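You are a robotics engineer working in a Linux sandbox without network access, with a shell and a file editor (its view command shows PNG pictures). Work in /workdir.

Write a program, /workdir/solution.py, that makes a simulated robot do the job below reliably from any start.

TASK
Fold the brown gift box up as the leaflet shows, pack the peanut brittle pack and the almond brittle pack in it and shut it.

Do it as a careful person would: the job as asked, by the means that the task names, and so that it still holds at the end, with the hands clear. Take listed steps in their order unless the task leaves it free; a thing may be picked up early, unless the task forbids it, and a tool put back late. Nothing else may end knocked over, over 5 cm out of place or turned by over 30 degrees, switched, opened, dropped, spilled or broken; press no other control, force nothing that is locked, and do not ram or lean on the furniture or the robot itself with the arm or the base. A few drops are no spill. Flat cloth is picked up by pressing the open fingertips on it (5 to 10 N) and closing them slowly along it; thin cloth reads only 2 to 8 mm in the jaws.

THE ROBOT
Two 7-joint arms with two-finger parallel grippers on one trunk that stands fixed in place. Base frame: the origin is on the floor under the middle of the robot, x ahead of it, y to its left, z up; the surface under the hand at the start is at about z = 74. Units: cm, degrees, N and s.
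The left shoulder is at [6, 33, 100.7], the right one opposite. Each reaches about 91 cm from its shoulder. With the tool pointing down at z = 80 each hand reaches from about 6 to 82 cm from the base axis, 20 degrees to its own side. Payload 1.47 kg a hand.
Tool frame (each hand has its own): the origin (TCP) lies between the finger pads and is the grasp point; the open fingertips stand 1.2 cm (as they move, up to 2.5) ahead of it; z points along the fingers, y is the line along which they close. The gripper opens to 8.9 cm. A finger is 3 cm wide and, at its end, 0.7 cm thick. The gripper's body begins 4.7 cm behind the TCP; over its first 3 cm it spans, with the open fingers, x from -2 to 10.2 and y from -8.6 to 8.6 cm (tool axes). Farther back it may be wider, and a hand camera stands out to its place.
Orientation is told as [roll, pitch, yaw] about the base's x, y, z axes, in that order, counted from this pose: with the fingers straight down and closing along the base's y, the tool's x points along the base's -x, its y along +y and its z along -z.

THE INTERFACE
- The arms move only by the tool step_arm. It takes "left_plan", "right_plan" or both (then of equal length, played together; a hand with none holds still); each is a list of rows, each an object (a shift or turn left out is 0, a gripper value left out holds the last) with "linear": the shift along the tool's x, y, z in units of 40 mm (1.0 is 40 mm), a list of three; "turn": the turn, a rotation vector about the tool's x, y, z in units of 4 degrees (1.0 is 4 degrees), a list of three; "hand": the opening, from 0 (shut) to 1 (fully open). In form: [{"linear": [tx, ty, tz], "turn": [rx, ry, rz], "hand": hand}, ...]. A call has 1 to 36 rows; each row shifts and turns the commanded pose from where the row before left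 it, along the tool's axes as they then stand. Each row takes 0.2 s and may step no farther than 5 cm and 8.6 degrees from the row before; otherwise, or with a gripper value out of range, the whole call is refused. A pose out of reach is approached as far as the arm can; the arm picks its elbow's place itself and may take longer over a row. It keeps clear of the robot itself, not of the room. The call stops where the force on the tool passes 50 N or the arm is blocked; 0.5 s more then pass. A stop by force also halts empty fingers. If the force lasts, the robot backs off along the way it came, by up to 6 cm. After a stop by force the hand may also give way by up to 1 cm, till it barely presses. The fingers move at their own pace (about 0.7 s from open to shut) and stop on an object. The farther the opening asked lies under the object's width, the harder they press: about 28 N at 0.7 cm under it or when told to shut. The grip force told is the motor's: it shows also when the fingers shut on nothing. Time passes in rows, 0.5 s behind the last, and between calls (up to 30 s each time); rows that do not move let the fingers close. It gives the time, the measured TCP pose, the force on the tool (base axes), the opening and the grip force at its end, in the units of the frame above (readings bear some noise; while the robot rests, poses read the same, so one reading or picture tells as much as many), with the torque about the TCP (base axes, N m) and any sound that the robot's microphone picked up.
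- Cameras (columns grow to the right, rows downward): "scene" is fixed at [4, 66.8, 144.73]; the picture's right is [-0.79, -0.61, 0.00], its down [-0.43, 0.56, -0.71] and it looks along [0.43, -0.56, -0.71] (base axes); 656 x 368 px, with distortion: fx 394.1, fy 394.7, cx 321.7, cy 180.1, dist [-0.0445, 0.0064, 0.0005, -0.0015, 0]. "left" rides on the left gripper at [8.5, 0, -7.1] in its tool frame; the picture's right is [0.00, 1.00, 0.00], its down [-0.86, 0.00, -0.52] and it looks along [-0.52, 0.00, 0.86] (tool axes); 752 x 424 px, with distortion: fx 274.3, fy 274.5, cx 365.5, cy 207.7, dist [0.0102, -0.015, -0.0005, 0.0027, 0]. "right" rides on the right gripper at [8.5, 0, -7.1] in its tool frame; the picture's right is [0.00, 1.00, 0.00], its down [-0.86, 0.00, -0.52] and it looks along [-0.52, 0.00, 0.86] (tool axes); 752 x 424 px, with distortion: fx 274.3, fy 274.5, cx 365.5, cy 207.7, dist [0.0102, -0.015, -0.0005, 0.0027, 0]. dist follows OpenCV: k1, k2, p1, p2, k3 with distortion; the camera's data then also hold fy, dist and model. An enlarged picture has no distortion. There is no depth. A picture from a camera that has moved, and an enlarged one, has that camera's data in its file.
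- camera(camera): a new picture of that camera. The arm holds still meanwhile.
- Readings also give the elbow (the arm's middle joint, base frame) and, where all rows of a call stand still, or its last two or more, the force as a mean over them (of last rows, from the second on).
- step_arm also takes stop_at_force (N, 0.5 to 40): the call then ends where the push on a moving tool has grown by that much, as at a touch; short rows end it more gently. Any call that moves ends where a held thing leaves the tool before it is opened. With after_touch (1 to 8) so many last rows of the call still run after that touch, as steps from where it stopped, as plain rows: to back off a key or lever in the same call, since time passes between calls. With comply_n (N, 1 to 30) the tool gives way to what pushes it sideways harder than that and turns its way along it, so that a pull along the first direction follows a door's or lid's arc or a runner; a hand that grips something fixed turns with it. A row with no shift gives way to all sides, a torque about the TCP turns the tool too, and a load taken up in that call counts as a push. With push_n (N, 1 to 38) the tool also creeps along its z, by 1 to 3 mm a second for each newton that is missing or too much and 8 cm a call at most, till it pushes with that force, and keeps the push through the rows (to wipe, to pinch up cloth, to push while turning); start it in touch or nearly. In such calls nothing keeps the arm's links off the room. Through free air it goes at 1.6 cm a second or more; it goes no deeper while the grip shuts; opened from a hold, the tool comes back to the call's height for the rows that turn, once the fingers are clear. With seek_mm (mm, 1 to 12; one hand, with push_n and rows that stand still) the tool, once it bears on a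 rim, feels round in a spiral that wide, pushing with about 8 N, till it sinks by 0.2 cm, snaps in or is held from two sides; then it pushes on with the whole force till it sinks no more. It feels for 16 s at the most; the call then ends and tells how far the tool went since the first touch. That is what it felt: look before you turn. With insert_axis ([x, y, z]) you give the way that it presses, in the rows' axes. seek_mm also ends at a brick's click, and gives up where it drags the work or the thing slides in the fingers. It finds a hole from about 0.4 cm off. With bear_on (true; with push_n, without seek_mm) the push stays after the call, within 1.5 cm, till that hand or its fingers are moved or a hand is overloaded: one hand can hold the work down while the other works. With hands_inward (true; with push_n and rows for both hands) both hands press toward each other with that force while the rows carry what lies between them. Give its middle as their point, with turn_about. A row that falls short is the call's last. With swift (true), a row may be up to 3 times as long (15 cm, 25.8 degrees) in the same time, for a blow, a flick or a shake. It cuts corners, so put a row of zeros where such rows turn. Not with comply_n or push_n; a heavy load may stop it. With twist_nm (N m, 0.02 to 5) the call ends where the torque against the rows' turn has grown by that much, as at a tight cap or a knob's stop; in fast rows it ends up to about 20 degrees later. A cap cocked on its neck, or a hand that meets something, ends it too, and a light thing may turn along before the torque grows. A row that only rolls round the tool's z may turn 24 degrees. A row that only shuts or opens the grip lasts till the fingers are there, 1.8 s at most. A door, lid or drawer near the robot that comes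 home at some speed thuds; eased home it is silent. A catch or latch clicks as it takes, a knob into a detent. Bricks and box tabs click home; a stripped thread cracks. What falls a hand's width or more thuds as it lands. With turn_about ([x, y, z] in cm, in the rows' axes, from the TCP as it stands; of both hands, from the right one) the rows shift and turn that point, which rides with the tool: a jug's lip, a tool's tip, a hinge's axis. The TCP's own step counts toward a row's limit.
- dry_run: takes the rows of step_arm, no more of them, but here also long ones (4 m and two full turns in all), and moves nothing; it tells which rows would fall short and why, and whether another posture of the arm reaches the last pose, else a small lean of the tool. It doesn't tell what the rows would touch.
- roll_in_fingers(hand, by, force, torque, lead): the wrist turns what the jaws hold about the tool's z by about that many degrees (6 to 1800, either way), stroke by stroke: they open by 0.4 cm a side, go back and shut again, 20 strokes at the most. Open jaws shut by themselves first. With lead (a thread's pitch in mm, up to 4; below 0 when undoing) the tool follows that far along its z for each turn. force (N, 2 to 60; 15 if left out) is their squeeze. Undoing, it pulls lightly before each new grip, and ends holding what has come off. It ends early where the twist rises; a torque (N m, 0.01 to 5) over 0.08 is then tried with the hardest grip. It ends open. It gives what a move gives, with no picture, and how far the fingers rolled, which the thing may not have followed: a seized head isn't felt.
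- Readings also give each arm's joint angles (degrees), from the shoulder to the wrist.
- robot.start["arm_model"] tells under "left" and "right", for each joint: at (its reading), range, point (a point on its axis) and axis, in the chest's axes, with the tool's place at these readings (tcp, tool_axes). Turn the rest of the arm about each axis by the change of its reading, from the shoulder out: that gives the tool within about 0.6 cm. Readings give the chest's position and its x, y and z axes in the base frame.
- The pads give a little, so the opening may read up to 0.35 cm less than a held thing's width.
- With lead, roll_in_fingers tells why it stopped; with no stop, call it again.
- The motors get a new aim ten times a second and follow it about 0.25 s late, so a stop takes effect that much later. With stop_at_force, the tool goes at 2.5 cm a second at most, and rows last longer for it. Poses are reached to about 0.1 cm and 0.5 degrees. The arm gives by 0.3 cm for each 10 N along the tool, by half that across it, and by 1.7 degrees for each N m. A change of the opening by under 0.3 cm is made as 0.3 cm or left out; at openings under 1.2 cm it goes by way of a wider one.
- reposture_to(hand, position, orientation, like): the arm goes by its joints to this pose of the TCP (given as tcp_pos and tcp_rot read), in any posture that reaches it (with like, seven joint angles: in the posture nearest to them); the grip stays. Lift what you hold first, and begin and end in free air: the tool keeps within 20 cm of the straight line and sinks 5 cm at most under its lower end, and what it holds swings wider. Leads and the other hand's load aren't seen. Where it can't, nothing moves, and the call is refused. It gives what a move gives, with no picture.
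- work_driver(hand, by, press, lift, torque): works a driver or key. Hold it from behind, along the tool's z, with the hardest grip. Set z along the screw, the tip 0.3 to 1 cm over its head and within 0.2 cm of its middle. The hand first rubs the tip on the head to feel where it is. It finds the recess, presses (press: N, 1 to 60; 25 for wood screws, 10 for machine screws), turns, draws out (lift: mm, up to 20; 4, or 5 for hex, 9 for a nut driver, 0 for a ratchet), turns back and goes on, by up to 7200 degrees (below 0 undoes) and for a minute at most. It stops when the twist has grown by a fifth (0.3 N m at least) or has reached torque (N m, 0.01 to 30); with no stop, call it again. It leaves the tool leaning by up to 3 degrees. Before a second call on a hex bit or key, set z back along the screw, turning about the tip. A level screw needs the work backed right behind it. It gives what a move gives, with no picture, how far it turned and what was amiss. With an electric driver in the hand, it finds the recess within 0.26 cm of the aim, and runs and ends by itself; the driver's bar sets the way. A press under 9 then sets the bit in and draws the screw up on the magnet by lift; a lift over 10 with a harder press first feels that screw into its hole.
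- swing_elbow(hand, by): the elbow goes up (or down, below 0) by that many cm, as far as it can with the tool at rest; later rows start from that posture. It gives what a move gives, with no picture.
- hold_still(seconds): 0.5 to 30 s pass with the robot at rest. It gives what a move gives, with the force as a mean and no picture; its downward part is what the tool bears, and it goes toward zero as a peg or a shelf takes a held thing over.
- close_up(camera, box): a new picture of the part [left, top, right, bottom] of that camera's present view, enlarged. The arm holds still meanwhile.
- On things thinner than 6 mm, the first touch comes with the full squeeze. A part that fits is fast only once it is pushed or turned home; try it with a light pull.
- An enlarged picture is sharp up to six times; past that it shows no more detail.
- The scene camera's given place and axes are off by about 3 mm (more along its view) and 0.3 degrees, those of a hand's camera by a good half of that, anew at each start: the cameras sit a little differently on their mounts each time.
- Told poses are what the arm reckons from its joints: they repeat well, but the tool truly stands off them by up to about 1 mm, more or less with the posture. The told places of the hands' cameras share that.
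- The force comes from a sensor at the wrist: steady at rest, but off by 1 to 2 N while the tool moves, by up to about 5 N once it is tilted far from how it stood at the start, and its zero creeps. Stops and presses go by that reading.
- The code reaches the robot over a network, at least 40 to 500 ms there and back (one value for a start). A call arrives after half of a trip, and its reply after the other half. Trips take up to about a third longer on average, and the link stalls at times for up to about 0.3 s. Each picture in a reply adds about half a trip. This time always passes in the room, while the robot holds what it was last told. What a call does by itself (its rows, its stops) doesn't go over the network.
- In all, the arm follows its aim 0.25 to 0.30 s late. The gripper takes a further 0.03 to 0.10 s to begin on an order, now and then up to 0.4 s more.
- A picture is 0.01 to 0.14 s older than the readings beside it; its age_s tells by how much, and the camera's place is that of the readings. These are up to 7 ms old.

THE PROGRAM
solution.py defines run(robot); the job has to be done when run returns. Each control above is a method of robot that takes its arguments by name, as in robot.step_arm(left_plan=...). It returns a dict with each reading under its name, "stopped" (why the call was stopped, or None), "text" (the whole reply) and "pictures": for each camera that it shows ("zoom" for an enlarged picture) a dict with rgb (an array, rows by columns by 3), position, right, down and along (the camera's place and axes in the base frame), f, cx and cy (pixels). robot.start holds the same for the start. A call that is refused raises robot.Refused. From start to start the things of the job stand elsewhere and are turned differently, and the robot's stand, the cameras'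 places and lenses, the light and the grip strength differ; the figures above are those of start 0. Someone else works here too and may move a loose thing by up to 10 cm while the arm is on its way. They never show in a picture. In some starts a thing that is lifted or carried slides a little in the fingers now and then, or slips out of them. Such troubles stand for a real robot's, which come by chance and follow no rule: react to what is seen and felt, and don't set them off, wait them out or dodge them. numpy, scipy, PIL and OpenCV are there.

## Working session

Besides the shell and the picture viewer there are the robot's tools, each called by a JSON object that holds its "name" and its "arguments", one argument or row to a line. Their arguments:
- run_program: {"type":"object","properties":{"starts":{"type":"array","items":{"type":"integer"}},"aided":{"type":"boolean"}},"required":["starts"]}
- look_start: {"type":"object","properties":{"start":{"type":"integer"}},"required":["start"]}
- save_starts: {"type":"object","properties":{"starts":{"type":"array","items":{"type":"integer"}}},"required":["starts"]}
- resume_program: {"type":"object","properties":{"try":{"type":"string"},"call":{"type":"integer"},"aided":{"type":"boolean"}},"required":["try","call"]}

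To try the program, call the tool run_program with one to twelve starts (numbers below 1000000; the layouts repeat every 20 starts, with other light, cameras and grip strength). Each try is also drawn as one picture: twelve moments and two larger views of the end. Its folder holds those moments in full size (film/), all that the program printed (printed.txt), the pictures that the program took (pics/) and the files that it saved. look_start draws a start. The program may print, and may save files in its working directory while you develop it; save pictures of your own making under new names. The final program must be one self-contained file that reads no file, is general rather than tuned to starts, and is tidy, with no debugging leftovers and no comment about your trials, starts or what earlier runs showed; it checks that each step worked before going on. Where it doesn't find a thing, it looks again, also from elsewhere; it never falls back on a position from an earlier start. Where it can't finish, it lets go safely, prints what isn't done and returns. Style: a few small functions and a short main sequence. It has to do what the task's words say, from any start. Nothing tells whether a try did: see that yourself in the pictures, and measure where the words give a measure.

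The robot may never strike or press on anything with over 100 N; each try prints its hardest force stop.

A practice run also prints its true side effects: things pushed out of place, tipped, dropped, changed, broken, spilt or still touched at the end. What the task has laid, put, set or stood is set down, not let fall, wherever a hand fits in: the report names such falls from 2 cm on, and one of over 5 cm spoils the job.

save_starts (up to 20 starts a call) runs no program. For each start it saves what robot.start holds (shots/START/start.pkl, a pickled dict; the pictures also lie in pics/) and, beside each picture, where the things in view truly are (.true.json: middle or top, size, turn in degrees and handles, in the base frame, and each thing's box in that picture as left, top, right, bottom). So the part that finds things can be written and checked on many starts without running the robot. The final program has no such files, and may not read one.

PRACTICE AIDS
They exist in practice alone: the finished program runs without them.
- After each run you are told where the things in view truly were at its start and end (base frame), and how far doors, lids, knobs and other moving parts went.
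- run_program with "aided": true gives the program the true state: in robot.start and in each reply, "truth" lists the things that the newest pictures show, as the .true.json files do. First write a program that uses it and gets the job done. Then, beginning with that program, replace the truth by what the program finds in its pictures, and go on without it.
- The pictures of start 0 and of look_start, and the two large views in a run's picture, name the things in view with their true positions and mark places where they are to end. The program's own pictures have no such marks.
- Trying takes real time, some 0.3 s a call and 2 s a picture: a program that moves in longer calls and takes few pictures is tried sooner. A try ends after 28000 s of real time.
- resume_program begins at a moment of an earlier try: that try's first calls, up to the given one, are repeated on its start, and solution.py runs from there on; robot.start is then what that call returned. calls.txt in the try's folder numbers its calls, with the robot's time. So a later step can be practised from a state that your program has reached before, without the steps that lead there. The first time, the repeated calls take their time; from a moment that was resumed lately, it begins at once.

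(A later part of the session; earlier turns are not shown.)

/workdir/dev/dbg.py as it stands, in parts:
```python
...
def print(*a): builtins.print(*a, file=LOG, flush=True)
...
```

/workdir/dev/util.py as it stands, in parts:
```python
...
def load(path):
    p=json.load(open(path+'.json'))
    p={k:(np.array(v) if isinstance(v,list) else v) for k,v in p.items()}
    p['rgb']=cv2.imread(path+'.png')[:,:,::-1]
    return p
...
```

```bash
cd /workdir; cat dev/see.py; cat dev/b.py dev/dbg.py dev/s.sh dev/p.sh dev/vv.py
```

```text
# ---- Seeing

# Right halves of outlines, front to back, as (u, v, height); height 0 starts a stretch that is no firm edge.
FRONT = [(0, -16.95, .3), (3.1, -16.95, 0), (3.2, -17.25, .3), (6.2, -17.25, 0), (6.3, -16.95, .3), (8, -16.95, .3),
         (8.35, -13, 0)]
SIDES = [(8.9, -13, .3), (11.85, -13, .3), (12.85, -11.05, .3), (12.85, -7.4, 0), (13.05, -7.2, .3), (13.05, 7.45, 0),
         (12.9, 7.6, .3), (12.9, 10.6, .3), (11.9, 12.6, 0)]
LID = [(8.7, 12.6, 0), (10.4, 14.2, .3), (11.85, 16.8, .3), (11.85, 24.3, .3), (8.2, 25.7, 0), (7.7, 26.4, .3),
       (6.5, 30.1, .3), (0, 30.1, 0)]
WALLS = [(0, -7.8, 4.75), (8.75, -7.8, 4.5), (8.75, 7.5, 0)]
BLANK, OPEN = FRONT + SIDES + LID, FRONT + [(8.7, -13, 0)] + LID
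TRAY, RIM, BACK = WALLS + LID, WALLS + [(0, 7.5, 0)], [(0, 12.6, 0)] + LID
PACK = [(0, -5.4, 1.8), (2.6, -5.4, 1.8), (2.6, 5.4, 1.8), (0, 5.4, 0)]


def corners(shape):
    """The whole outline of a shape, counterclockwise."""
    half = np.array(shape, float) * (1, 1, 0)
    return np.vstack([half, half[::-1] * (-1, 1, 1)])


def edges(shape):
    """Points along a shape's firm edges, at their heights, and the outward normals there."""
    points, normals = [], []
    for (u, v, height), (u2, v2, _) in zip(shape, shape[1:]):
        length = np.hypot(u2 - u, v2 - v)
        for t in np.arange(0.4, length - 0.3, 0.4) / length if height else []:
            for side in (1, -1):
                points.append((side * (u + t * (u2 - u)), v + t * (v2 - v), height))
                normals.append((side * (v2 - v) / length, (u - u2) / length, 0))
    return np.array(points), np.array(normals)


class View:
    """A picture's colours, as logarithms against those of the table, at places in the room."""

    def __init__(self, picture, error):
        self.camera, self.position = picture, picture['position'] + error
        light = np.log(cv2.GaussianBlur(picture['rgb'].astype(np.float32), (0, 0), 0.8) + 3)
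        self.light = light - np.median(light[light[..., 2] >= np.percentile(light[..., 2], 80)], axis=0)
        self.light[self.light.max(axis=2) < -1.65] = np.nan

    def at(self, points):
        """Red, green and blue at these points; not a number where they are out of sight."""
        c = self.camera
        x, y, z = ((points - self.position) @ c[axis] for axis in ('right', 'down', 'along'))
        x, y = np.clip(vec(x, y) / np.maximum(z, 1e-3), -1.6, 1.6)
        (k1, k2, p1, p2, k3), r2 = c.get('dist', [0] * 5), x * x + y * y
        k = 1 + r2 * (k1 + r2 * (k2 + r2 * k3))
        column = c['cx'] + c['f'] * (x * k + 2 * p1 * x * y + p2 * (r2 + 2 * x * x))
        row = c['cy'] + c.get('fy', c['f']) * (y * k + 2 * p2 * x * y + p1 * (r2 + 2 * y * y))
        return [map_coordinates(self.light[..., i], [row, column], order=1, cval=np.nan) for i in range(3)]

    def is_bare(self, points):
        """Whether the table shows through most of these points."""
        return np.mean(brown(*self.at(points)) < 0.5) > 0.5


def brown(r, g, b):
    return np.clip((r - b - 0.05) / 0.32, 0, 1)


def red(r, g, b):
    return np.nan_to_num(np.clip((r - g - 0.2) / 0.3, 0, 1))


def green(r, g, b):
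    return np.nan_to_num(np.clip((g - r + 0.05) / 0.22, 0, 1))


def search(view, colour, shape, yaws, height=0.0, cell=0.5):
    """Where on the table a shape is best filled with this colour and ringed by others, and how well."""
    x, y = np.mgrid[5:95:cell, -70:80:cell]
    seen = colour(*view.at(np.stack([x, y, x * 0 + TABLE + height], axis=-1)))
    seen = np.float32(np.nan_to_num(2 * seen - 1))
    outline, best = corners(shape), (None, -1)
    reach = int((np.linalg.norm(outline, axis=1).max() + 3) / cell)
    for yaw in yaws:
        inside = np.zeros((2 * reach + 1,) * 2, np.float32)
        cv2.fillPoly(inside, [np.int32(((outline @ turn('z', yaw).T)[:, 1::-1] / cell + reach) * 16)], 1, shift=4)
        ring = cv2.dilate(inside, np.ones((int(4 / cell) + 1,) * 2)) - inside
        score = cv2.filter2D(seen, -1, inside / inside.sum() - ring / ring.sum(), borderType=cv2.BORDER_CONSTANT) / 2
        i = np.where((x > 27) & (y < 55), score, -1).argmax()
        if score.flat[i] > best[1]:
            best = Frame(x.flat[i], y.flat[i], yaw), score.flat[i]
    return best


def refine(view, colour, shape, frame, base=0.0):
    """Fit a shape's outline, and the camera's height, to the edges near it; also give the share that was found."""
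    points, normals = edges(shape)
    for span in (1.6, 1.0, 0.6, 0.4, 0.4):
        p, n = frame.point(points + base * UP), normals @ frame.axes.T
        p[:, 2] -= points[:, 2] * (((view.position - p) * n).sum(axis=1) > 0)
        offsets = np.arange(-span, span + 0.01, 0.04)
        inner, outer = (colour(*view.at(p[:, None] + n[:, None] * (offsets + by)[:, None])) for by in (-0.15, 0.15))
        rise = np.nan_to_num(inner - outer)
        peak = np.maximum(rise - 0.7 * rise.max(axis=1, keepdims=True), 1e-9)
        miss, sharp = peak @ offsets / peak.sum(axis=1), rise.max(axis=1) > 0.3
        scale = ((view.position - p) * n).sum(axis=1) / (view.position[2] - TABLE)
        slope = np.c_[n[:, :2], np.cross(p - frame.origin, n)[:, 2] * np.pi / 180, scale]
        change = np.zeros(4)
        for _ in range(6):
            weighted = slope.T * (sharp / (1 + ((miss - slope @ change) / (0.3 * span)) ** 2)) ** 2
            change = np.linalg.solve(weighted @ slope + np.diag([.05, .05, .01, 1]), weighted @ miss)
        frame = Frame(*(frame.origin[:2] + change[:2]), frame.yaw + change[2])
        view.position = view.position + change[3] * UP
    return frame, np.mean(sharp & (abs(miss) < 0.25))


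def hover(hand, spot, height=36, yaw=180):
    """Hold the camera over a spot, looking straight down; the hand is then on its -x side at yaw 180, +y at 90."""
    axes = turn('z', yaw) @ tool(0, 0, 31)
    tcp = vec(*spot[:2], TABLE + height) - axes @ vec(8.5, 0, -7.1)
    hand.swing_to((tcp, axes), yaw if hand.side == 'left' else yaw - 360)


def glance(hand):
    picture = hand.robot.camera(camera=hand.side)['pictures'][hand.side]
    keep(hand, picture)  #D
    return View(picture, hand.aim[1] @ hand.camera_error)


def look(hand, spot, height=36, yaw=180):
    hover(hand, spot, height, yaw)
    return glance(hand)


def locate(view, shape, guess=None):
    """The box's frame, from a guess that is nearly right or else from a search; None if it is not seen."""
    if guess:
        box, found = refine(view, brown, shape, guess)
        print('  refit', (box.origin - guess.origin)[:2], round(box.yaw - guess.yaw, 1), round(found, 2))  #D
        if found > 0.5:
            return box
    yaws = guess.yaw + np.arange(-40, 41, 4) if guess else range(-180, 180, 4)
    box, score = search(view, brown, shape, yaws, cell=1)
    box, found = refine(view, brown, shape, box)
    print('  search', box.origin[:2], round(box.yaw, 1), round(score, 2), round(found, 2))  #D
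    return box if score > 0.4 and found > 0.35 else None


def survey(hand, shape, guess=None, over=1):
    """Look down on the box, from other places if need be; give its frame and the view."""
    spot, height = (guess.point(over * V), 36) if guess else (vec(48, 18, 0), 42)
    for dx, dy, dz, yaw in [(0, 0, 0, 180), (-3, -5, 6, 180), (0, 8, 5, 0)]:
        view = look(hand, spot + (dx, dy, 0), height + dz, yaw)
        box = locate(view, shape, guess)
        if box:
            return box, view
    raise Trouble('the box was not found')


def calibrate(hand, box):
    """Find the camera's sideways error: it changes sign when the hand turns half round."""
    first, second = (locate(look(hand, box.point(6 * V), yaw=yaw), BLANK, box) for yaw in (0, 180))
    if first and first.is_near(second, 1.6):
        hand.camera_error = hand.camera_error + (first.point(6 * V) - second.point(6 * V)) @ hand.aim[1] / 2
    print('  camera', hand.camera_error)  #D


def board_edge(view, box):
    """How far to the left the coloured things on the blank's right reach."""
    x, y = np.mgrid[30:72:0.5, -40:box.origin[1]:0.5]
    points = np.stack([x, y, x * 0 + TABLE], axis=-1)
    u, v, _ = np.moveaxis(box.local(points), -1, 0)
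    light = view.at(points)
    taken = (brown(*light) + green(*light) > 0.6) & ((abs(u) > 14) | (abs(v - 6.4) > 24.7))
    return y[cv2.morphologyEx(np.uint8(taken), cv2.MORPH_OPEN, np.ones((4, 4))) > 0].max(initial=-40)


def angle_seen(hand, box, flap):
    """Look how far a flap is folded: the table shows wherever its edge has passed."""
    view = look(hand, box.point((flap.hinge + flap.out * flap.length) * V), yaw=90)
    along = np.outer(np.linspace(-3, 3, 25), np.cross(flap.out, UP))
    angles = np.arange(0, 110)
    bare = [view.is_bare(box.point(p + along)) for p in arc(flap.hinge, flap.out, UP, flap.length - 0.3, angles)]
    show(hand, '  angle seen %d' % angles[bare].max(initial=0))  #D
    return angles[bare].max(initial=0)


def is_raised(hand, box):
    """Look from behind whether the table shows under the back wall."""
    view = look(hand, box.point(38 * V), 30)
    show(hand, '  table from %s' % [v for v in np.arange(8, 20, 0.25).tolist() if view.is_bare(box.point([(u, v, 0) for u in np.linspace(-5, 5, 25)]))][:1])  #D
    return view.is_bare(box.point([(u, 10.2, 0) for u in np.linspace(-5, 5, 25)]))


def is_shut(hand, box):
    """Look from the side that no pack shows and that nothing stands up over the walls."""
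    view = look(hand, box.point((-8, -3, 0)), 30)
    inside = box.point([(u, v, 2) for u in range(-7, 8) for v in range(-6, 7)])
    above = box.point([(8.2, v, 6.2) for v in np.linspace(-6, -3, 12)])
    print('  lid below', [z for z in np.arange(4, 9, 0.1).round(1).tolist() if view.is_bare(above + (z - 6.2) * UP)][:1], np.mean(green(*view.at(inside)) > 0.5))  #D
    return np.mean(green(*view.at(inside)) > 0.5) < 0.02 and view.is_bare(above)


def find_pack(hand, colour, spot):
    """Look for a pack, first over this spot, then elsewhere, and at last from nearly above it."""
    for spot in [spot[:2], spot[:2] - (5, 9), (46, -25), (44, 2), (56, -20)]:
        for _ in range(2):
            view = look(hand, spot)
            pack, score = search(view, colour, PACK, range(-30, 150, 4), 2)
            pack, found = refine(view, colour, PACK, pack, 0.6)
            print('  pack', colour.__name__, pack.origin[:2], round(pack.yaw, 1), round(score, 2), round(found, 2))  #D
            if score < 0.25 or found < 0.35:
                break
            if np.linalg.norm(pack.origin[:2] - spot) < 12:
                return pack
            spot = pack.origin[:2]
    raise Trouble('a pack was not found')
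"""b.py [run first] [until=step]: build a dev solution.py; with run and first, embed the state at that step's start."""
import sys, pickle, glob, os
args = [a for a in sys.argv[1:] if '=' not in a]; opt = dict(a.split('=') for a in sys.argv[1:] if '=' in a)
state = first = None
if args:
    d = glob.glob(f'/workdir/runs/{args[0]}*')[0]; first = args[1]
    state = pickle.load(open(d+'/aims.pkl','rb'))[opt.get('at', first)]
    calls = [l.split() for l in open(d+'/calls.txt') if l[0].isdigit()]
    print('resume', os.path.relpath(d,'/workdir'), 'call', [c for c in calls if abs(float(c[1])-state[0]) < 0.06][-1][0])
if 'final' in opt:
    import re
    src = ''.join(open(f'/workdir/dev/{n}.py').read() for n in ('core','see','fold','main'))
    src = ''.join(re.sub(r'; show\(.*', '', l) for l in src.splitlines(True) if not l.rstrip().endswith('#D'))
    assert 'show(' not in src and '#D' not in src
    open('/workdir/solution.py','w').write(src); print(len(src.splitlines()), 'lines; longest', max(map(len, src.splitlines()))); sys.exit()
src = ''.join(open(f'/workdir/dev/{n}.py').read() for n in ('core','dbg','see','fold','main',*opt.get('with','').split()))
open('/workdir/solution.py','w').write(src + f"\nSTATE, FIRST, UNTIL = {state!r}, {first!r}, {opt.get('until')!r}\nDEV_STEPS = globals().get('DEV_STEPS', STEPS)\nrun = dev_run\n")

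import pickle
np.set_printoptions(precision=2, suppress=True, linewidth=200)
LAST = {}
HIDE = set()
NCALL = [0]
DATA = []
def log(h):
    r = h.reply; LAST['r'] = r; NCALL[0] += 1
    if r.get('truth'): LAST['t'] = r['truth']
    extra = [l for l in r['text'].split('\n') if any(k in l for k in ('reach','sound','click','heard','left the','slid'))]
    extra = [e for e in extra if not e.startswith('stopped')]
    if (r['stopped'] and 'stop_at' not in str(r['stopped']) and 'left the tool' not in str(r['stopped'])) or extra: print('   !!', r['time_s'], h.side, str(r['stopped'])[:70], [e[:150] for e in extra if not e.startswith('stopped')])
def rec(h):
    DATA.append(dict(side=h.side, aim=h.aim, meas=h.measured(), F=h.read('ft_force')-h.zero, T=h.read('wrist_torque'), q=h.read('joint angles')))
def dump(robot):
    pickle.dump((DATA, robot.start.get('arm_model')), open('data.pkl','wb'))
def truth():
    t = LAST['r'].get('truth') or LAST.get('t') or []
    if isinstance(t, dict): t = t['things']
    return {x['name'].replace('brown gift box','').strip() or 'box': x for x in t}
def true_frame():
    T = truth(); c = np.array(T['box']['centre'][:2]); yaw = T['box']['yaw']
    if 'lid' in T and abs(T['lid']['now'])<40 and 'front wall' in T:
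        d = np.array(T['lid']['pivot'][:2]) - T['front wall']['pivot'][:2]
        yaw = (yaw + ((np.degrees(np.arctan2(d[1], d[0]))-90-yaw+180)%360-180)*0.6)
    return Frame(c[0], c[1], yaw)
SEEN = {}
def show(h, tag='', cam=None):
    """Force, width, and those truths that changed since the last line."""
    if cam: snap(h.robot, cam)
    T = truth(); ab = lambda n: ''.join(w[0] for w in n.split()).upper()
    now = {ab(n): round(t['now']) for n, t in T.items() if 'now' in t}
    for n, k in (('box', 'box'), ('peanut brittle pack', 'P'), ('almond brittle pack', 'A')):
        if n in T: now[k] = ','.join(f'{x:g}' for x in (*T[n]['centre'][:2 + (n != 'box')], T[n]['yaw'], *([T[n]['tilt']] if T[n].get('tilt') else [])))
    new = {k: v for k, v in sorted(now.items()) if SEEN.get(k, 0) != v and not (k in HIDE and abs(SEEN.get(k, 0) - v) < 4)}; SEEN.update(new)
    print(tag, h.side[0], *(h.read('ft_force')-h.zero).round(0).astype(int), 'w' + str(h.read('grip_width').round(1)), '|', ' '.join(f'{k}={v}' for k, v in new.items()))
def snap(robot, cam='scene', at=None, size=25):
    if at is None: LAST['r'] = robot.camera(camera=cam); return
    if 'p' not in SCENE: SCENE['p'] = robot.start['pictures'].get('scene') or robot.camera(camera='scene')['pictures']['scene']
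    p = SCENE['p']
    d = np.array(at)-p['position']; z = d@p['along']; c = p['cx']+p['f']*(d@p['right'])/z; r = p['cy']+p['f']*(d@p['down'])/z; s = size*p['f']/z
    robot.close_up(camera='scene', box=[int(max(0,c-s)),int(max(0,r-s*.56)),int(min(655,c+s)),int(min(367,r+s*.56))])
SCENE = {}
def arm_model(robot): return robot.start.get('arm_model') or {'left': {'at': [39.52, -15.84, -14.57, 119.68, -4.05, 75.72, -153.41], 'range': [[-175.0, 175.0], [-116.0, 118.0], [-175.0, 175.0], [-3.0, 181.0], [-175.0, 175.0], [-95.0, 178.0], [-175.0, 175.0]], 'point': [[6.0, 33.0, 0.0], [6.0, 33.0, 0.0], [-0.17, 38.09, 28.19], [4.44, 36.0, 29.57], [36.1, 20.84, 28.61], [36.1, 20.84, 28.61], [42.9, 17.45, 18.91]], 'axis': [[0.0, 0.0, -1.0], [0.6364, 0.7714, 0.0], [0.2106, -0.1737, -0.962], [0.4292, 0.9006, -0.0687], [-0.8674, 0.4322, 0.2467], [0.4459, 0.8951, -0.0002], [0.0002, 0.0001, 1.0]], 'slides': [False, False, False, False, False, False, False], 'tcp': [42.9, 17.45, 3.93], 'tool_axes': [[-1.0, -0.0019, 0.0002], [-0.0019, 1.0, -0.0001], [-0.0002, -0.0001, -1.0]]}, 'right': {'at': [80.71, -29.89, -48.45, 123.31, -22.39, 78.45, -138.96], 'range': [[-175.0, 175.0], [-116.0, 118.0], [-175.0, 175.0], [-3.0, 181.0], [-175.0, 175.0], [-95.0, 178.0], [-175.0, 175.0]], 'point': [[6.0, -33.0, 0.0], [6.0, -33.0, 0.0], [3.64, -47.41, 25.4], [8.01, -45.06, 27.14], [36.34, -24.31, 27.31], [36.34, -24.31, 27.31], [42.07, -19.32, 17.61]], 'axis': [[0.0, 0.0, 1.0], [-0.9869, 0.1615, 0.0], [-0.0805, -0.4917, 0.867], [-0.5497, 0.7475, 0.3729], [0.7391, 0.6433, -0.2], [-0.6566, 0.7543, -0.0003], [0.0004, 0.0, -1.0]], 'slides': [False, False, False, False, False, False, False], 'tcp': [42.08, -19.32, 2.63], 'tool_axes': [[-1.0, -0.0001, -0.0004], [-0.0001, 1.0, 0.0], [0.0004, 0.0, -1.0]]}}

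def capsules(reply, side, model):
    spin, off, A, P = np.eye(3), np.zeros(3), [], []
    for axis, point, by in zip(model['axis'], model['point'], np.array(reply[side+'_joint angles'])-model['at']):
        A.append(spin@axis); P.append(spin@point+off); st = Rotation.from_rotvec(A[-1]*by, degrees=True).as_matrix()
        spin, off = st@spin, st@(off-P[-1])+P[-1]
    tcp = spin@model['tcp']+off; ax = Rotation.from_euler('xyz', reply[side+'_tcp_rot'], degrees=True).as_matrix()@DOWN
    x,y,z = ax.T; w = 2.2+reply[side+'_grip_width']/2
    return [(P[1],P[3],5.5),(P[3],P[5],4.5),(P[5]-6*A[5],P[5]+6*A[5],4.2),(P[5],P[6]-9*z,4.3),(P[6]-10*z,tcp-9*z,4.2),(tcp-7*z-w*y,tcp-7*z+w*y,2),(tcp+8.5*x-8*z,tcp+3*x-12*z,2),
            (tcp+1*z+(w-2)*y,tcp-5*z+(w-1)*y,1.3),(tcp+1*z-(w-2)*y,tcp-5*z-(w-1)*y,1.3)]
def clearance(h):
    M = arm_model(h.robot); t = np.linspace(0,1,12)[:,None]
    a, b = [capsules(h.reply, s, M[s]) for s in ('left','right')]
    return min(np.linalg.norm((p+(q-p)*t)[:,None]-(u+(v-u)*t)[None],axis=2).min()-r-s for p,q,r in a for u,v,s in b)
def hands(robot):
    L, R = Hand(robot,'left'), Hand(robot,'right'); LAST['r']=robot.start; L.other, R.other = R, L
    return L, R
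LOG = open('log.txt', 'w'); VIEWS = []
import builtins, traceback
def print(*a): builtins.print(*a, file=LOG, flush=True)
def keep(h, pic):
    VIEWS.append(dict(t=h.robot._t, side=h.side, pic=pic, err=h.aim[1] @ h.camera_error, truth=h.robot._last.get('truth')))
    if h.robot._last.get('truth'): LAST['r'] = h.robot._last
class Spy:
    def __init__(self, robot): self._r = robot; self._t = robot.start['time_s']
    def __getattr__(self, name):
        f = getattr(self._r, name)
        if name == 'start': return dict(f, arm_model=arm_model(self._r))
        if name == 'Refused': return f
        def call(*a, **k):
            r = f(*a, **k); self._t = r.get('time_s', self._t); self._last = r; return r
        return call
STATES = {}
def mark(L, R, box, name):
    if L.side != 'left': L, R = R, L
    STATES[name] = (L.robot._t, [(h.aim[0].tolist(), h.aim[1].tolist(), h.zero.tolist(), h.camera_error.tolist(), h.pinning) for h in (L, R)], box and (*box.origin[:2].tolist(), float(box.yaw)))
    T = truth(); ab = lambda n: ''.join(w[0] for w in n.split()).upper()
    print('==', name, round(L.robot._t), box and np.r_[box.origin[:2], box.yaw].round(1), 'T', SEEN.get('box'), ' '.join(f'{k}={v}' for k, v in SEEN.items() if k != 'box' and v))
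def dev_run(robot):
    robot = Spy(robot); L, R = hands(robot); box = None; steps = [s for s in DEV_STEPS]
    if STATE:
        for h, s in zip((L, R), STATE[1]): h.aim = (np.array(s[0]), np.array(s[1])); h.zero = np.array(s[2]); h.camera_error = np.array(s[3]); h.pinning = s[4]
        box = Frame(*STATE[2])
    names = [s.__name__ for s in steps]
    try:
        for step in steps[names.index(FIRST) if FIRST else 0:names.index(UNTIL) + 1 if UNTIL else None]:
            mark(L, R, box, step.__name__); box = step(L, R, box)
        mark(L, R, box, (names + ['end'])[names.index(step.__name__) + 1])
    except Exception as e:
        print(traceback.format_exc()); builtins.print('FAILED', step.__name__, repr(e)[:200]); let_go(L); let_go(R)
    finally:
        pickle.dump(STATES, open('aims.pkl','wb')); pickle.dump(VIEWS, open('views.pkl','wb'))
#!/bin/bash
# s.sh run-prefix [pattern]: step lines of each start
for d in /workdir/runs/${1}*; do echo "# $(basename $d)"; grep -E "${2:-^==|!!|Trouble|Error|Refused}" $d/log.txt | sed -E 's/  +/ /g; s/\[ /[/g; s/<run_path>.//' | cut -c1-${W:-170}; done
#!/bin/bash
# p.sh [from to] [run prefix]
d=$(ls -d /workdir/runs/${3}* | tail -1)
sed -E 's/  +/ /g; s/\[ /[/g; s/ 74\.[0-9] / /' $d/log.txt | cut -c1-${W:-150} | sed -n "${1:-1},${2:-60}p"
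"""vv.py run i,j,..: montage of the program's own views, with hidden pixels in blue."""
import pickle, sys, glob
exec(open('/workdir/dev/core.py').read()); exec(open('/workdir/dev/see.py').read())
Vs=pickle.load(open(glob.glob(f'/workdir/runs/{sys.argv[1]}*')[0]+'/views.pkl','rb')); ims=[]
for i in map(int,sys.argv[2].split(',')):
    w=View(Vs[i]['pic']); im=np.uint8(np.clip(np.exp(w.light)*225,0,255).astype(float).clip(0,255))[:,:,::-1].copy(); im[np.isnan(w.light[...,0])]=(120,40,0)
    cv2.putText(im,f"{i} {Vs[i]['side']} t={Vs[i]['t']}",(5,20),0,.6,(0,0,255),2); ims.append(im)
if len(ims)%2: ims.append(ims[0]*0)
cv2.imwrite('/workdir/dev/a.jpg',np.vstack([np.hstack(ims[k:k+2]) for k in range(0,len(ims),2)])); print(len(Vs))
```

```bash
cd /workdir; ls; ls runs | tail -30; ls dev dev/old; grep -n "def raise_lid" -A22 dev/old/fold.py; cat runs/073_start0/log.txt | cut -c1-160 | sed -n '/== fold_back/,$p' | head -90
```

```text
__pycache__
dev
pics
runs
shots
solution.py
start0
062_start6
062_start7
062_start8
062_start9
063_start10
063_start11
063_start15
063_start8
064_start10
064_start15
064_start4
065_start10
065_start4
066_start10
067_start10
068_start10
069_start10
070_start10
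071_start10
072_start10
073_start0
073_start12
073_start14
073_start15
073_start16
073_start3
074_start0
075_start14
076_start0
077_start0
dev:
a.jpg
a.png
b.jpg
b.py
base.py
core.py
dbg.py
e1.py
e2.py
e3.py
fitc.py
fold.py
fold_061.py
m4.py
m_left0.jpg
m_left1.jpg
m_right0.jpg
m_right1.jpg
m_scene0.jpg
m_scene1.jpg
main.py
mont.py
old
p.sh
rect.py
rect_raw.png
s.sh
see.py
smoke.py
sub.py
top.py
truth.py
util.py
v1.py
v10.py
v2.py
v3.py
v4.py
v5.py
v6.py
v7.py
v8.py
v9.py
vv.py

dev/old:
b.py
core.py
dbg.py
fold.py
main.py
see.py
180:def raise_lid(hand, box, length, end):
181-    """Get behind the lid's raised edge and push it up, sliding outward so that the back wall is what bends."""
182-    far = 12.2 + length
183-    hand.move(heel(box, far + 4, 8, 25), width=0)
184-    hand.move(heel(box, far + 3, 1.5, 25), heel(box, far - 1.5, 1.5, 25), heel(box, far - 4, 2, 35), step=1, swing=4); show(hand,'under')
185-    angles = np.linspace(18, end, 6)
186-    for a, p in zip(angles, arc(7.65 * V, V, UP, length + 0.6 + angles / 70, angles)):
187-        hand.move(heel(box, *p[1:], 35), step=1); show(hand,'polar%d'%a)
188-    hand.wait(3); show(hand,'held')
189-    hand.move(heel(box, 8, 18, 35), heel(box, 18, 17, 35), heel(box, 27, 14, 35), step=1.5); show(hand,'away')
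190-
191-
192-def shut_lid(hand, guide, box):
193-    """One hand folds the lid down while the other, from holding the front wall, steers the tuck in behind it."""
194-    def push(*keys):
195-        hand.move(*[heel(box, *on_lid(wall, lid, reach), lean) for wall, lid, reach, lean in keys], step=0.6, swing=3); show(hand,str(keys[-1]))
196-    upright = lambda v, z: box.pose((0, v - 1.5, z), tool(90), 6)
197-    hand.move(heel(box, 26, 5.5, 45), heel(box, 15, 5.5, 45), step=1.5); show(hand,'low')
198-    push((55, 20, 3.3, 42), (75, 25, 3.6, 32), (88, 28, 3.8, 25))
199-    push((91, 38, 4, 20), (91, 48, 4.3, 20), (91, 58, 4.6, 20))
200-    push((91, 69, 5, 15))
201-    guide.bear(-5 * UP, rounds=1)
202-    guide.move(box.pose((0, -10, 5.5), tool(90, 25), 6), upright(-10, 6.8), step=0.8, swing=4); show(guide,'stand')
== fold_back 475 [46.1 11.5  0. ] T 46,11.4,0 A=45.4,-24.2,75.7,146 P=53.2,-29.4,75.7,146 RS=89 RBE=83 RFE=90 LS=89 LBE=81 LFE=90 IW=90 WT=90 FW=89 BW=-1
bend10 l 0 8 0 w0.0 | L=5 box=46,11.3,0
bend20 l 0 10 2 w0.0 | L=12 LF=1
bend30 l -1 9 3 w0.0 | L=28 LF=3 box=46.1,11.3,0
bend40 l -1 8 5 w0.0 | L=39
lifted -0.65 l 0 0 0 w0.0 | BW=0 L=9 LF=1
under l 0 0 0 w0.0 | L=18
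lid held l 0 0 0 w0.0 | L=84 LF=2 box=46.1,11.4,0,1
  angle seen 40 l 0 0 0 w0.0 | BW=6 L=41 LF=1 box=46.1,11.4,0
== fold_lid_flaps 543 [46.1 11.5  0. ] T 46.1,11.4,0 A=45.4,-24.2,75.7,146 P=53.2,-29.4,75.7,146 RS=89 RBE=83 RFE=90 LS=89 LBE=81 LFE=90 IW=90 WT=90 FW=89 BW=6 
laid l 0 -1 11 w0.0 | BW=0 L=0
  refit [0.12 0.  ] -0.2 0.85
flick -0.15 l 14 0 3 w8.9 | BW=1 RLW=32 box=46.2,11.4,0,1
off l 0 0 -1 w8.9 | RLW=11
under l 7 -2 4 w4.6 | RLW=62
held l 0 -1 3 w4.5 | RLW=164
  angle seen 93 l 0 0 0 w4.4 | RLW=96
flick 0.04 l -14 1 2 w8.9 | LLW=31
off l 0 1 0 w8.9 | LLW=10
under l -17 2 11 w4.8 | BW=2 LLW=49 box=46.2,11.4,-1,2
held l 0 -2 4 w4.4 | LLW=161
  angle seen 97 l 0 0 0 w4.4 | LLW=95
flick -0.17 l 0 15 5 w8.9 | LF=34 box=46.2,11.3,-1,2
off l 0 0 0 w8.9 | LF=12
under l 0 4 2 w4.5 | LF=70
held l 1 2 3 w4.5 | LF=103
  angle seen 48 l 0 0 0 w4.4 | LF=57
== open_lid 765 [46.2 11.5 -0.2] T 46.2,11.3,-1,2 A=45.4,-24.2,75.7,146 P=53.2,-29.4,75.7,146 RS=89 RBE=83 RFE=90 LS=89 LBE=81 LFE=90 IW=90 WT=90 FW=89 BW=2 LF=
  refit [0.01 0.04] -0.2 0.88
  refit [-0.   -0.05] -0.2 0.88
  refit [ 0.   -0.07] -0.0 0.85
pinned r 0 0 20 w6.2 | L=8 box=46.2,11.4,0
under l 0 0 0 w0.0 | BW=4 L=19
lid held l 0 0 0 w0.0 | L=92 LBE=156 LLW=104 RLW=105 box=46.2,11.4,0,2
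  angle seen 47 l 0 -1 -1 w0.0 | BW=17 L=39 LBE=92 RBE=91 box=46.2,11.4,0
== put_packs_in 822 [46.3 11.5 -0.4] T 46.2,11.4,0 A=45.4,-24.2,75.7,146 P=53.2,-29.4,75.7,146 RS=89 RBE=91 RFE=90 LS=89 LBE=92 LFE=90 IW=90 WT=90 FW=89 BW=17 L
  pack red [ 53.54 -29.36] 146.4 0.83 1.0
  refit [ 0.05 -0.07] 0.0 0.99
  in box [  7.48 -40.74] 146.8
  near [-0.54 -0.14] 0.73
grasp 4.96 8.4 r 0 0 0 w5.0 | LLW=95 P=53.4,-29.5,75.7,146 RLW=96
carried 8.3 r 0 0 0 w4.9 | P=49.6,-3.3,78.8,0,1
  refit [ 0.   -0.08] -0.2 0.99
down r 0 0 2 w5.0 | P=49.8,12,75.2,-1
  pack red [50.   12.05] -0.9 0.76 1.0
  refit [-0.01  0.01] 0.0 1.0
  in box [3.7  0.63] -0.6
  pack green [ 45.57 -24.07] 146.4 0.61 1.0
  refit [ 0.04 -0.09] 0.0 1.0
  in box [ -0.58 -35.41] 146.7
  near [-0.07  0.07] 0.64
grasp 4.96 7.6 r 0 0 0 w5.0 | A=45.4,-24.3,75.7,146
carried 8.0 r 0 0 -1 w5.0 | A=42.9,-3.4,78.5,0,1
  refit [-0.02  0.03] -0.0 0.97
down r 0 -1 4 w5.0 | A=43,12,75.2,0
  pack green [43.15 11.86] -1.1 0.51 0.62
  refit [-0.03  0.06] -0.0 1.0
  in box [-3.15  0.44] -0.8
== shut 959 [46.3 11.4 -0.3] T 46.2,11.4,0 A=43,12,75.2,0 P=49.8,12,75.2,-1 RS=89 RBE=91 RFE=90 LS=89 LBE=92 LFE=90 IW=90 WT=90 FW=89 BW=17 L=39 LF=57 RLW=96 LL
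  refit [-0.03  0.15] 0.0 0.89
  refit [ 0.01 -0.09] -0.3 0.89
  refit [ 0.09 -0.09] -0.2 0.86
pinned r 0 0 20 w6.1 | P=50,12,75.2,0 box=46.2,11.5,0
(91, 38, 4, 20) l 0 5 2 w0.0 | A=42.7,10.2,75.2,4 BW=66 L=71 LBE=126 LLW=125 P=50.5,10.1,75.2,-5 RBE=126 RLW=125 box=46.3,11.4,-1
(91, 69, 5, 15) l 0 4 3 w0.0 | BW=79 L=80 LLW=154 P=50.5,10.1,75.2,-4 RLW=154
in r -1 -2 -1 w6.1 | A=42.8,10.2,75.2,4 LBE=125 LF=88 P=50.5,10,75.2,-4 RBE=125 WT=89 box=46.3,11.3,-1
hold r 0 0 7 w5.9 | A=42.8,10.1,75.2,4 BW=78 L=81 LF=89 LLW=155 RLW=155 box=46.3,11.3,0
(91, 80, 5.2, 6) l 0 4 6 w0.0 | BW=80 L=88 LBE=124 LF=90 LLW=165 RBE=124 RLW=165
(91, 92, 5.3, 0) l -3 5 14 w0.0 | A=42.8,10,75.2,4 L=94 LBE=122 LF=82 LLW=172 P=50.5,9.9,75.2,-4 RBE=122 RLW=172 box=46.3,11.1,-1
off l 0 0 0 w0.0 | A=42.8,7.5,75.2,4 L=62 LBE=95 LF=57 LLW=102 LS=92 P=50.5,7.5,75.2,-3 RLW=103 RS=92 box=46.3,8.7,0
rest l 0 0 0 w0.0 | BW=54 L=59 LBE=92 LLW=100 RBE=91 RLW=100
  lid below [np.float64(5.1)]
== end 1037 [46.4 11.5 -0.4] T 46.3,8.7,0 A=42.8,7.5,75.2,4 P=50.5,7.5,75.2,-3 RS=92 RBE=91 RFE=90 LS=92 LBE=92 LFE=90 IW=90 WT=89 FW=89 BW=54 L=59 LF=57 RLW=10
```

View /workdir/start0/pics/000_scene.png

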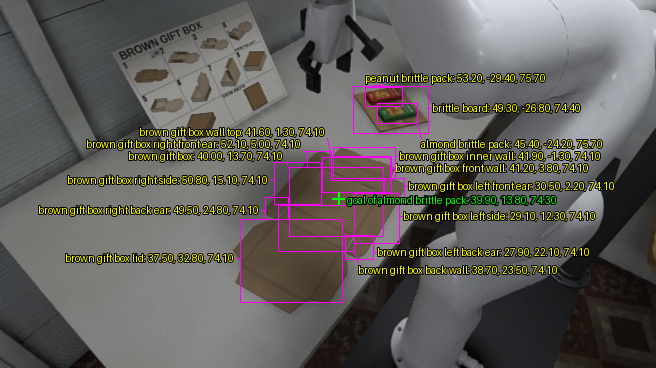

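```bash
cd /workdir; dev/p.sh 1 60 077; for s in 12 14 15 3 16; do echo "# $s"; sed -n '/== fold_back/,/== fold_lid/p' runs/073_start$s/log.txt | cut -c1-140;  sed -n '/== open_lid/,/== put_packs/p' runs/073_start$s/log.txt | grep -v refit | cut -c1-140; done; python3 - <<'E'
import json,glob
f=sorted(glob.glob('/workdir/shots/0/**/*.true.json',recursive=True))
print(f)
t=json.load(open(f[-1])); 
t=t['things'] if isinstance(t,dict) else t
for x in t:
    if 'back wall' in x['name'] or x['name'].endswith('lid') or x['name'].endswith('box'): print(x)
E
```

```text
== fold_back 475 [46.1 11.5 0. ] T None 
bend10 l 0 8 1 w0.0 | A=45.4,-24.2,75.7,146 BW=4 FW=89 IW=90 L=5 LBE=81 LS=89 P=53.2,-29.4,75.7,146 RBE=83 RS=89 WT=90 box=46,11.3,0
bend20 l 0 9 2 w0.0 | BW=6 L=12 LF=1
bend30 l -1 9 4 w0.0 | BW=4 L=24 LF=3
bend40 l 0 6 4 w0.0 | BW=0 L=39
lifted -0.50 l 0 0 0 w0.0 | L=9 LF=1 box=46.1,11.3,0
under l 0 1 0 w0.0 | BW=1 L=18
up 0 l 0 1 0 w0.0 | BW=8 FW=90 L=29 box=46.1,11.3,0,1
up 0 l -3 28 20 w0.0 | BW=0 FW=91 L=37 LF=0 box=46.5,10.1,0
up 15 l 3 9 7 w0.0 | L=51 LF=-23
up 30 l 0 1 -1 w0.0 | BW=15 L=50 LF=-6 box=46.4,10.7,0,1
up 50 l 0 1 0 w0.0 | BW=23 L=62
up 70 l 0 1 0 w0.0 | L=85 box=46.4,10.7,0
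up 91 l 0 1 1 w0.0 | BW=22 L=106
lid held l 0 1 0 w0.0 | BW=21 L=108
 table from [12.5] l 0 0 0 w0.0 | BW=8 L=57 LFE=91 RFE=91
laid l 1 0 11 w0.0 | BW=0 L=0 LF=0
ear held l 1 2 0 w2.0 | BW=2 L=8 RBE=156 box=46.3,10.8,0
ear rest l 0 0 0 w5.8 | RBE=92
ear held l 0 0 0 w2.0 | LBE=158 box=46.3,10.8,1
ear rest l 0 0 0 w5.8 | LBE=94
 ears out []
bend10 l 0 0 0 w0.0 | BW=3 L=18 LF=-9
bend20 l 0 0 0 w0.0 | BW=5 L=22 LF=-8
bend30 l 0 1 0 w0.0 | BW=6 L=29
bend40 l 0 1 0 w0.0 | BW=8 L=37
lifted -1.25 l 0 0 0 w0.0 | BW=5 L=21
under l 0 0 0 w0.0 | 
up 0 l -1 0 0 w0.0 | BW=7 L=32
up 0 l -1 0 0 w0.0 | L=37 LF=-16 box=46.3,10.8,0
up 15 l 0 0 0 w0.0 | BW=11 L=42 LF=-15
up 30 l 0 1 -1 w0.0 | BW=13 L=54
up 50 l 0 0 -1 w0.0 | BW=16 L=71
up 70 l -1 1 0 w0.0 | BW=18 L=90 box=46.3,10.8,1
up 91 l 0 1 0 w0.0 | BW=22 L=108
lid held l 0 1 0 w0.0 | BW=20 L=109
 table from [12.5] l 0 0 0 w0.0 | BW=7 FW=90 L=57 LFE=90
laid l 1 0 12 w0.0 | BW=0 L=0 LF=0 box=46.3,10.9,1
ear held l 2 2 0 w1.9 | BW=2 L=8 RBE=157 RS=90
ear rest l 0 0 0 w5.8 | RBE=94
ear held l 0 0 0 w1.9 | LBE=160
ear rest l 0 0 -1 w5.8 | LBE=95
 ears out []
bend10 l 0 0 0 w0.0 | BW=3 L=18 LF=-13
bend20 l 0 0 -1 w0.0 | BW=5 L=23 LF=-12
bend30 l 0 0 0 w0.0 | BW=6 L=30
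bend40 l 0 0 0 w0.0 | BW=8 L=37 LF=-11
lifted -1.25 l 0 0 0 w0.0 | BW=5 L=21
under l 0 0 0 w0.0 | 
up 0 l -1 0 -1 w0.0 | BW=7 L=32
up 0 l 0 0 0 w0.0 | BW=6 L=41 LF=-30
up 15 l 0 0 0 w0.0 | BW=10 L=44 LF=-27
up 30 l 0 0 -1 w0.0 | BW=13 L=54
up 50 l 0 0 -1 w0.0 | BW=16 L=71
up 70 l 0 0 0 w0.0 | BW=18 L=91
up 91 l 0 1 0 w0.0 | BW=22 FW=91 L=107 box=46.3,10.9,1,2
lid held l 0 1 0 w0.0 | 
 table from [13.0] l 0 0 0 w0.0 | BW=8 FW=90 L=54 RFE=90 box=46.3,11,1
laid l 0 0 13 w0.0 | BW=0 L=0 LF=0
ear held l 2 2 0 w2.0 | BW=2 L=8 RBE=158
# 12
== fold_back 529 [46.2 11.2  0.2] T 46,11.4,0 A=45.3,-22.6,75.7,-115 P=49.3,-14,75.7,-115 RS=89 RBE=87 RFE=90 LS=89 LBE=84 LFE=90 IW=90 WT=8
bend10 l 1 8 1 w0.0 | L=5 box=46,11.3,0
bend20 l -1 10 2 w0.0 | L=12 LF=1
bend30 l 0 9 4 w0.0 | FW=90 L=25 LF=3 box=46.1,11.2,0
bend40 l -2 9 6 w0.0 | L=38
lifted -0.20 l 0 0 0 w0.0 | L=9 LF=1
under l 0 0 0 w0.0 | L=18
lid held l -1 1 0 w0.0 | BW=86 L=47 LF=2
  angle seen 56 l 0 0 0 w0.0 | BW=42 LBE=89 RBE=89
== fold_lid_flaps 596 [46.2 11.2  0.2] T 46.1,11.2,0 A=45.3,-22.6,75.7,-115 P=49.3,-14,75.7,-115 RS=89 RBE=89 RFE=90 LS=89 LBE=89 LFE=90 IW=
== open_lid 836 [46.2 11.1  0.2] T 46.1,11.3,0 A=45.3,-22.6,75.7,-115 P=49.3,-14,75.7,-115 RS=89 RBE=89 RFE=90 LS=89 LBE=89 LFE=90 IW=90 WT=
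pinned r 0 0 20 w6.2 | BW=4 box=46.2,11.3,0
under l 0 0 -1 w0.0 | BW=11 L=10 RLW=96
lid held l 0 1 0 w0.0 | BW=90 L=37 box=46.2,11.3,0,1
  angle seen 53 l 0 0 0 w0.0 | BW=44 LBE=90 RBE=90 box=46.2,11.4,0
== put_packs_in 899 [46.3 11.2 -0.2] T 46.2,11.4,0 A=45.3,-22.6,75.7,-115 P=49.3,-14,75.7,-115 RS=89 RBE=90 RFE=90 LS=89 LBE=90 LFE=90 IW=90
# 14
== fold_back 525 [45.9 11.6  0.3] T 45.9,11.5,1 A=44.6,-25.9,75.7,141 P=52,-31.7,75.7,141 RS=89 RBE=87 RFE=90 LS=89 LBE=84 LFE=90 IW=89 WT=9
bend10 l 0 6 0 w0.0 | L=5
bend20 l 0 8 2 w0.0 | L=11 LF=1
bend30 l -1 9 4 w0.0 | L=27 LF=3
bend40 l -1 8 5 w0.0 | L=38
lifted -0.20 l 0 0 0 w0.0 | L=9 LF=1
under l 0 0 0 w0.0 | FW=90 L=18
lid held l -1 1 0 w0.0 | BW=88 FW=89 L=45 LF=2
  angle seen 54 l 0 0 0 w0.0 | BW=43 L=23 LBE=89 RBE=89
== fold_lid_flaps 591 [45.9 11.6  0.3] T 45.9,11.5,1 A=44.6,-25.9,75.7,141 P=52,-31.7,75.7,141 RS=89 RBE=89 RFE=90 LS=89 LBE=89 LFE=90 IW=89
== open_lid 826 [45.7 11.5  0.3] T 45.9,11.6,1 A=44.6,-25.9,75.7,141 P=52,-31.7,75.7,141 RS=89 RBE=89 RFE=90 LS=89 LBE=89 LFE=90 IW=89 WT=90
pinned r 0 -1 19 w6.2 | BW=3 L=5
under l 0 0 0 w0.0 | BW=11 L=10 LF=57
lid held l 0 1 0 w0.0 | BW=90 L=36 box=46,11.6,1,1
  angle seen 53 l 0 0 0 w0.0 | BW=44 L=13 LBE=90 RBE=90 box=46,11.6,1
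== put_packs_in 888 [46.  11.6  0.4] T 46,11.6,1 A=44.6,-25.9,75.7,141 P=52,-31.7,75.7,141 RS=89 RBE=90 RFE=90 LS=89 LBE=90 LFE=90 IW=89 WT=
# 15
== fold_back 508 [46.2 11.1  0.2] T 46.2,11.2,0 A=47.6,-16,75.7,-156 P=56.2,-12.2,75.7,-156 RS=89 RBE=89 RFE=90 LS=89 LBE=87 LFE=90 IW=93 WT
bend10 l 0 8 0 w0.0 | FW=90 L=5
bend20 l 1 8 2 w0.0 | L=10 LF=1 LFE=91 box=46.2,11,0
bend30 l 0 10 4 w0.0 | L=26 LF=3
bend40 l -2 12 8 w0.0 | L=37
lifted -0.20 l 0 0 0 w0.0 | L=8 LF=1
under l 0 0 0 w0.0 | L=18
lid held l 0 0 1 w0.0 | BW=90 L=42 LF=2 box=46.2,11.1,0
  angle seen 56 l 0 0 0 w0.0 | BW=44 LBE=90 LFE=90 RBE=90
== fold_lid_flaps 574 [46.2 11.1  0.2] T 46.2,11.1,0 A=47.6,-16,75.7,-156 P=56.2,-12.2,75.7,-156 RS=89 RBE=90 RFE=90 LS=89 LBE=90 LFE=90 IW=
== open_lid 804 [46.1 10.9  0.1] T 46.3,11.1,0 A=47.6,-16,75.7,-156 P=56.2,-12.2,75.7,-156 RS=89 RBE=90 RFE=90 LS=89 LBE=90 LFE=90 IW=93 WT=
pinned r 0 0 20 w6.2 | BW=3
under l 0 1 0 w0.0 | BW=12 L=10
lid held l 0 1 0 w0.0 | BW=91 FW=90 L=37 box=46.3,11.1,0,2
  angle seen 55 l 0 0 0 w0.0 | BW=44 FW=89 box=46.3,11.1,0
== put_packs_in 863 [46.2 11.  -0.2] T 46.3,11.1,0 A=47.6,-16,75.7,-156 P=56.2,-12.2,75.7,-156 RS=89 RBE=90 RFE=90 LS=89 LBE=90 LFE=90 IW=93
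# 3
== fold_back 597 [46.  11.5  0. ] T 45.9,11.5,0 A=45.9,-34.8,75.7,-55 P=40.6,-27.1,75.7,-55 RS=90 RBE=85 RFE=90 LS=90 LBE=83 LFE=90 IW=88 WT
bend10 l 0 8 0 w0.0 | L=5 box=45.9,11.3,0
bend20 l -1 10 2 w0.0 | L=12 LF=1
bend30 l -1 9 3 w0.0 | FW=90 L=24 LF=3 box=45.9,11.1,0
bend40 l -2 9 5 w0.0 | L=38
lifted -0.50 l 0 0 0 w0.0 | BW=0 L=9 LF=1
under l 0 0 -1 w0.0 | L=17
lid held l 0 0 0 w0.0 | BW=7 L=46 box=45.9,11.2,0
  angle seen 43 l 0 1 -1 w0.0 | L=43
== fold_lid_flaps 669 [46.  11.5  0. ] T 45.9,11.2,0 A=45.9,-34.8,75.7,-55 P=40.6,-27.1,75.7,-55 RS=90 RBE=85 RFE=90 LS=90 LBE=83 LFE=90 IW=
== open_lid 902 [46.  11.4  0.1] T 46,11.2,0,2 A=45.9,-34.8,75.7,-55 P=40.6,-27.1,75.7,-55 RS=90 RBE=85 RFE=90 LS=90 LBE=83 LFE=90 IW=88 WT=
pinned r -1 0 20 w6.3 | L=8 box=46,11.2,0
under l 0 0 0 w0.0 | BW=4 L=17
lid held l 0 1 0 w0.0 | L=99 LLW=107 RBE=150 RLW=107 box=46,11.2,0,1
  angle seen 50 l 0 0 0 w0.0 | BW=12 L=48 LBE=90 RBE=90 box=46,11.2,0
== put_packs_in 965 [46.1 11.7 -0.1] T 46,11.2,0 A=45.9,-34.8,75.7,-55 P=40.6,-27.1,75.7,-55 RS=90 RBE=90 RFE=90 LS=90 LBE=90 LFE=90 IW=88 W
# 16
== fold_back 496 [46.  11.2  0.2] T 46,11.1,0 A=45.1,-31.6,75.7,-123 P=50.2,-23.7,75.7,-123 RS=89 RBE=85 RFE=90 LS=89 LBE=82 LFE=90 IW=89 WT
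bend10 l 0 7 1 w0.0 | L=5
bend20 l 0 8 2 w0.0 | L=11 LF=1
bend30 l 0 8 4 w0.0 | L=23 LF=3 box=46,11,0
bend40 l 0 6 4 w0.0 | L=39
lifted -0.35 l 0 0 0 w0.0 | L=9 LF=1
under l 0 -1 0 w0.0 | L=18
lid held l 0 -1 0 w0.0 | BW=6 L=45 box=46.1,11.1,0
  angle seen 42 l -1 0 0 w0.0 | L=44 box=46,11.1,0
== fold_lid_flaps 560 [46.  11.2  0.2] T 46,11.1,0 A=45.1,-31.6,75.7,-123 P=50.2,-23.7,75.7,-123 RS=89 RBE=85 RFE=90 LS=89 LBE=82 LFE=90 IW=
== open_lid 778 [46.  11.1  0. ] T 46.1,11.1,0,2 A=45.1,-31.6,75.7,-123 P=50.2,-23.7,75.7,-123 RS=89 RBE=85 RFE=90 LS=89 LBE=82 LFE=90 IW=90
pinned r 0 0 20 w6.2 | L=8 box=46.1,11.1,0
under l -1 -1 0 w0.0 | BW=4 L=18
lid held l -1 0 0 w0.0 | IW=89 L=98 LLW=105 RBE=152 RLW=107 box=46.1,11.1,0,1
  angle seen 50 l -1 -1 0 w0.0 | BW=14 L=46 LBE=91 LF=57 RBE=89 box=46.1,11.1,0
== put_packs_in 835 [46.1 11.1 -0.4] T 46.1,11.1,0 A=45.1,-31.6,75.7,-123 P=50.2,-23.7,75.7,-123 RS=89 RBE=89 RFE=90 LS=89 LBE=91 LFE=90 IW=
['/workdir/shots/0/pics/000_left.true.json', '/workdir/shots/0/pics/000_right.true.json', '/workdir/shots/0/pics/000_scene.true.json']
{'name': 'brown gift box', 'centre': [40.0, 13.7, 74.1], 'size': [17.3, 15.3, 0.3], 'yaw': 7.0, 'tilt': 0, 'foot_top_z': [74.0, 74.3], 'box': [289, 167, 383, 236]}
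{'name': 'brown gift box back wall', 'centre': [38.7, 23.5, 74.1], 'moves': 'turns', 'axis': [0.99, 0.13, 0.0], 'pivot': [39.0, 21.3, 74.1], 'now': -0.0, 'shut_open': [90.0, 0.0], 'box': [278, 205, 354, 251]}
{'name': 'brown gift box lid', 'centre': [37.5, 32.8, 74.1], 'moves': 'turns', 'axis': [0.99, 0.13, 0.0], 'pivot': [38.4, 25.7, 74.1], 'now': 0.0, 'shut_open': [90.0, 0.0], 'box': [240, 219, 342, 302]}
```

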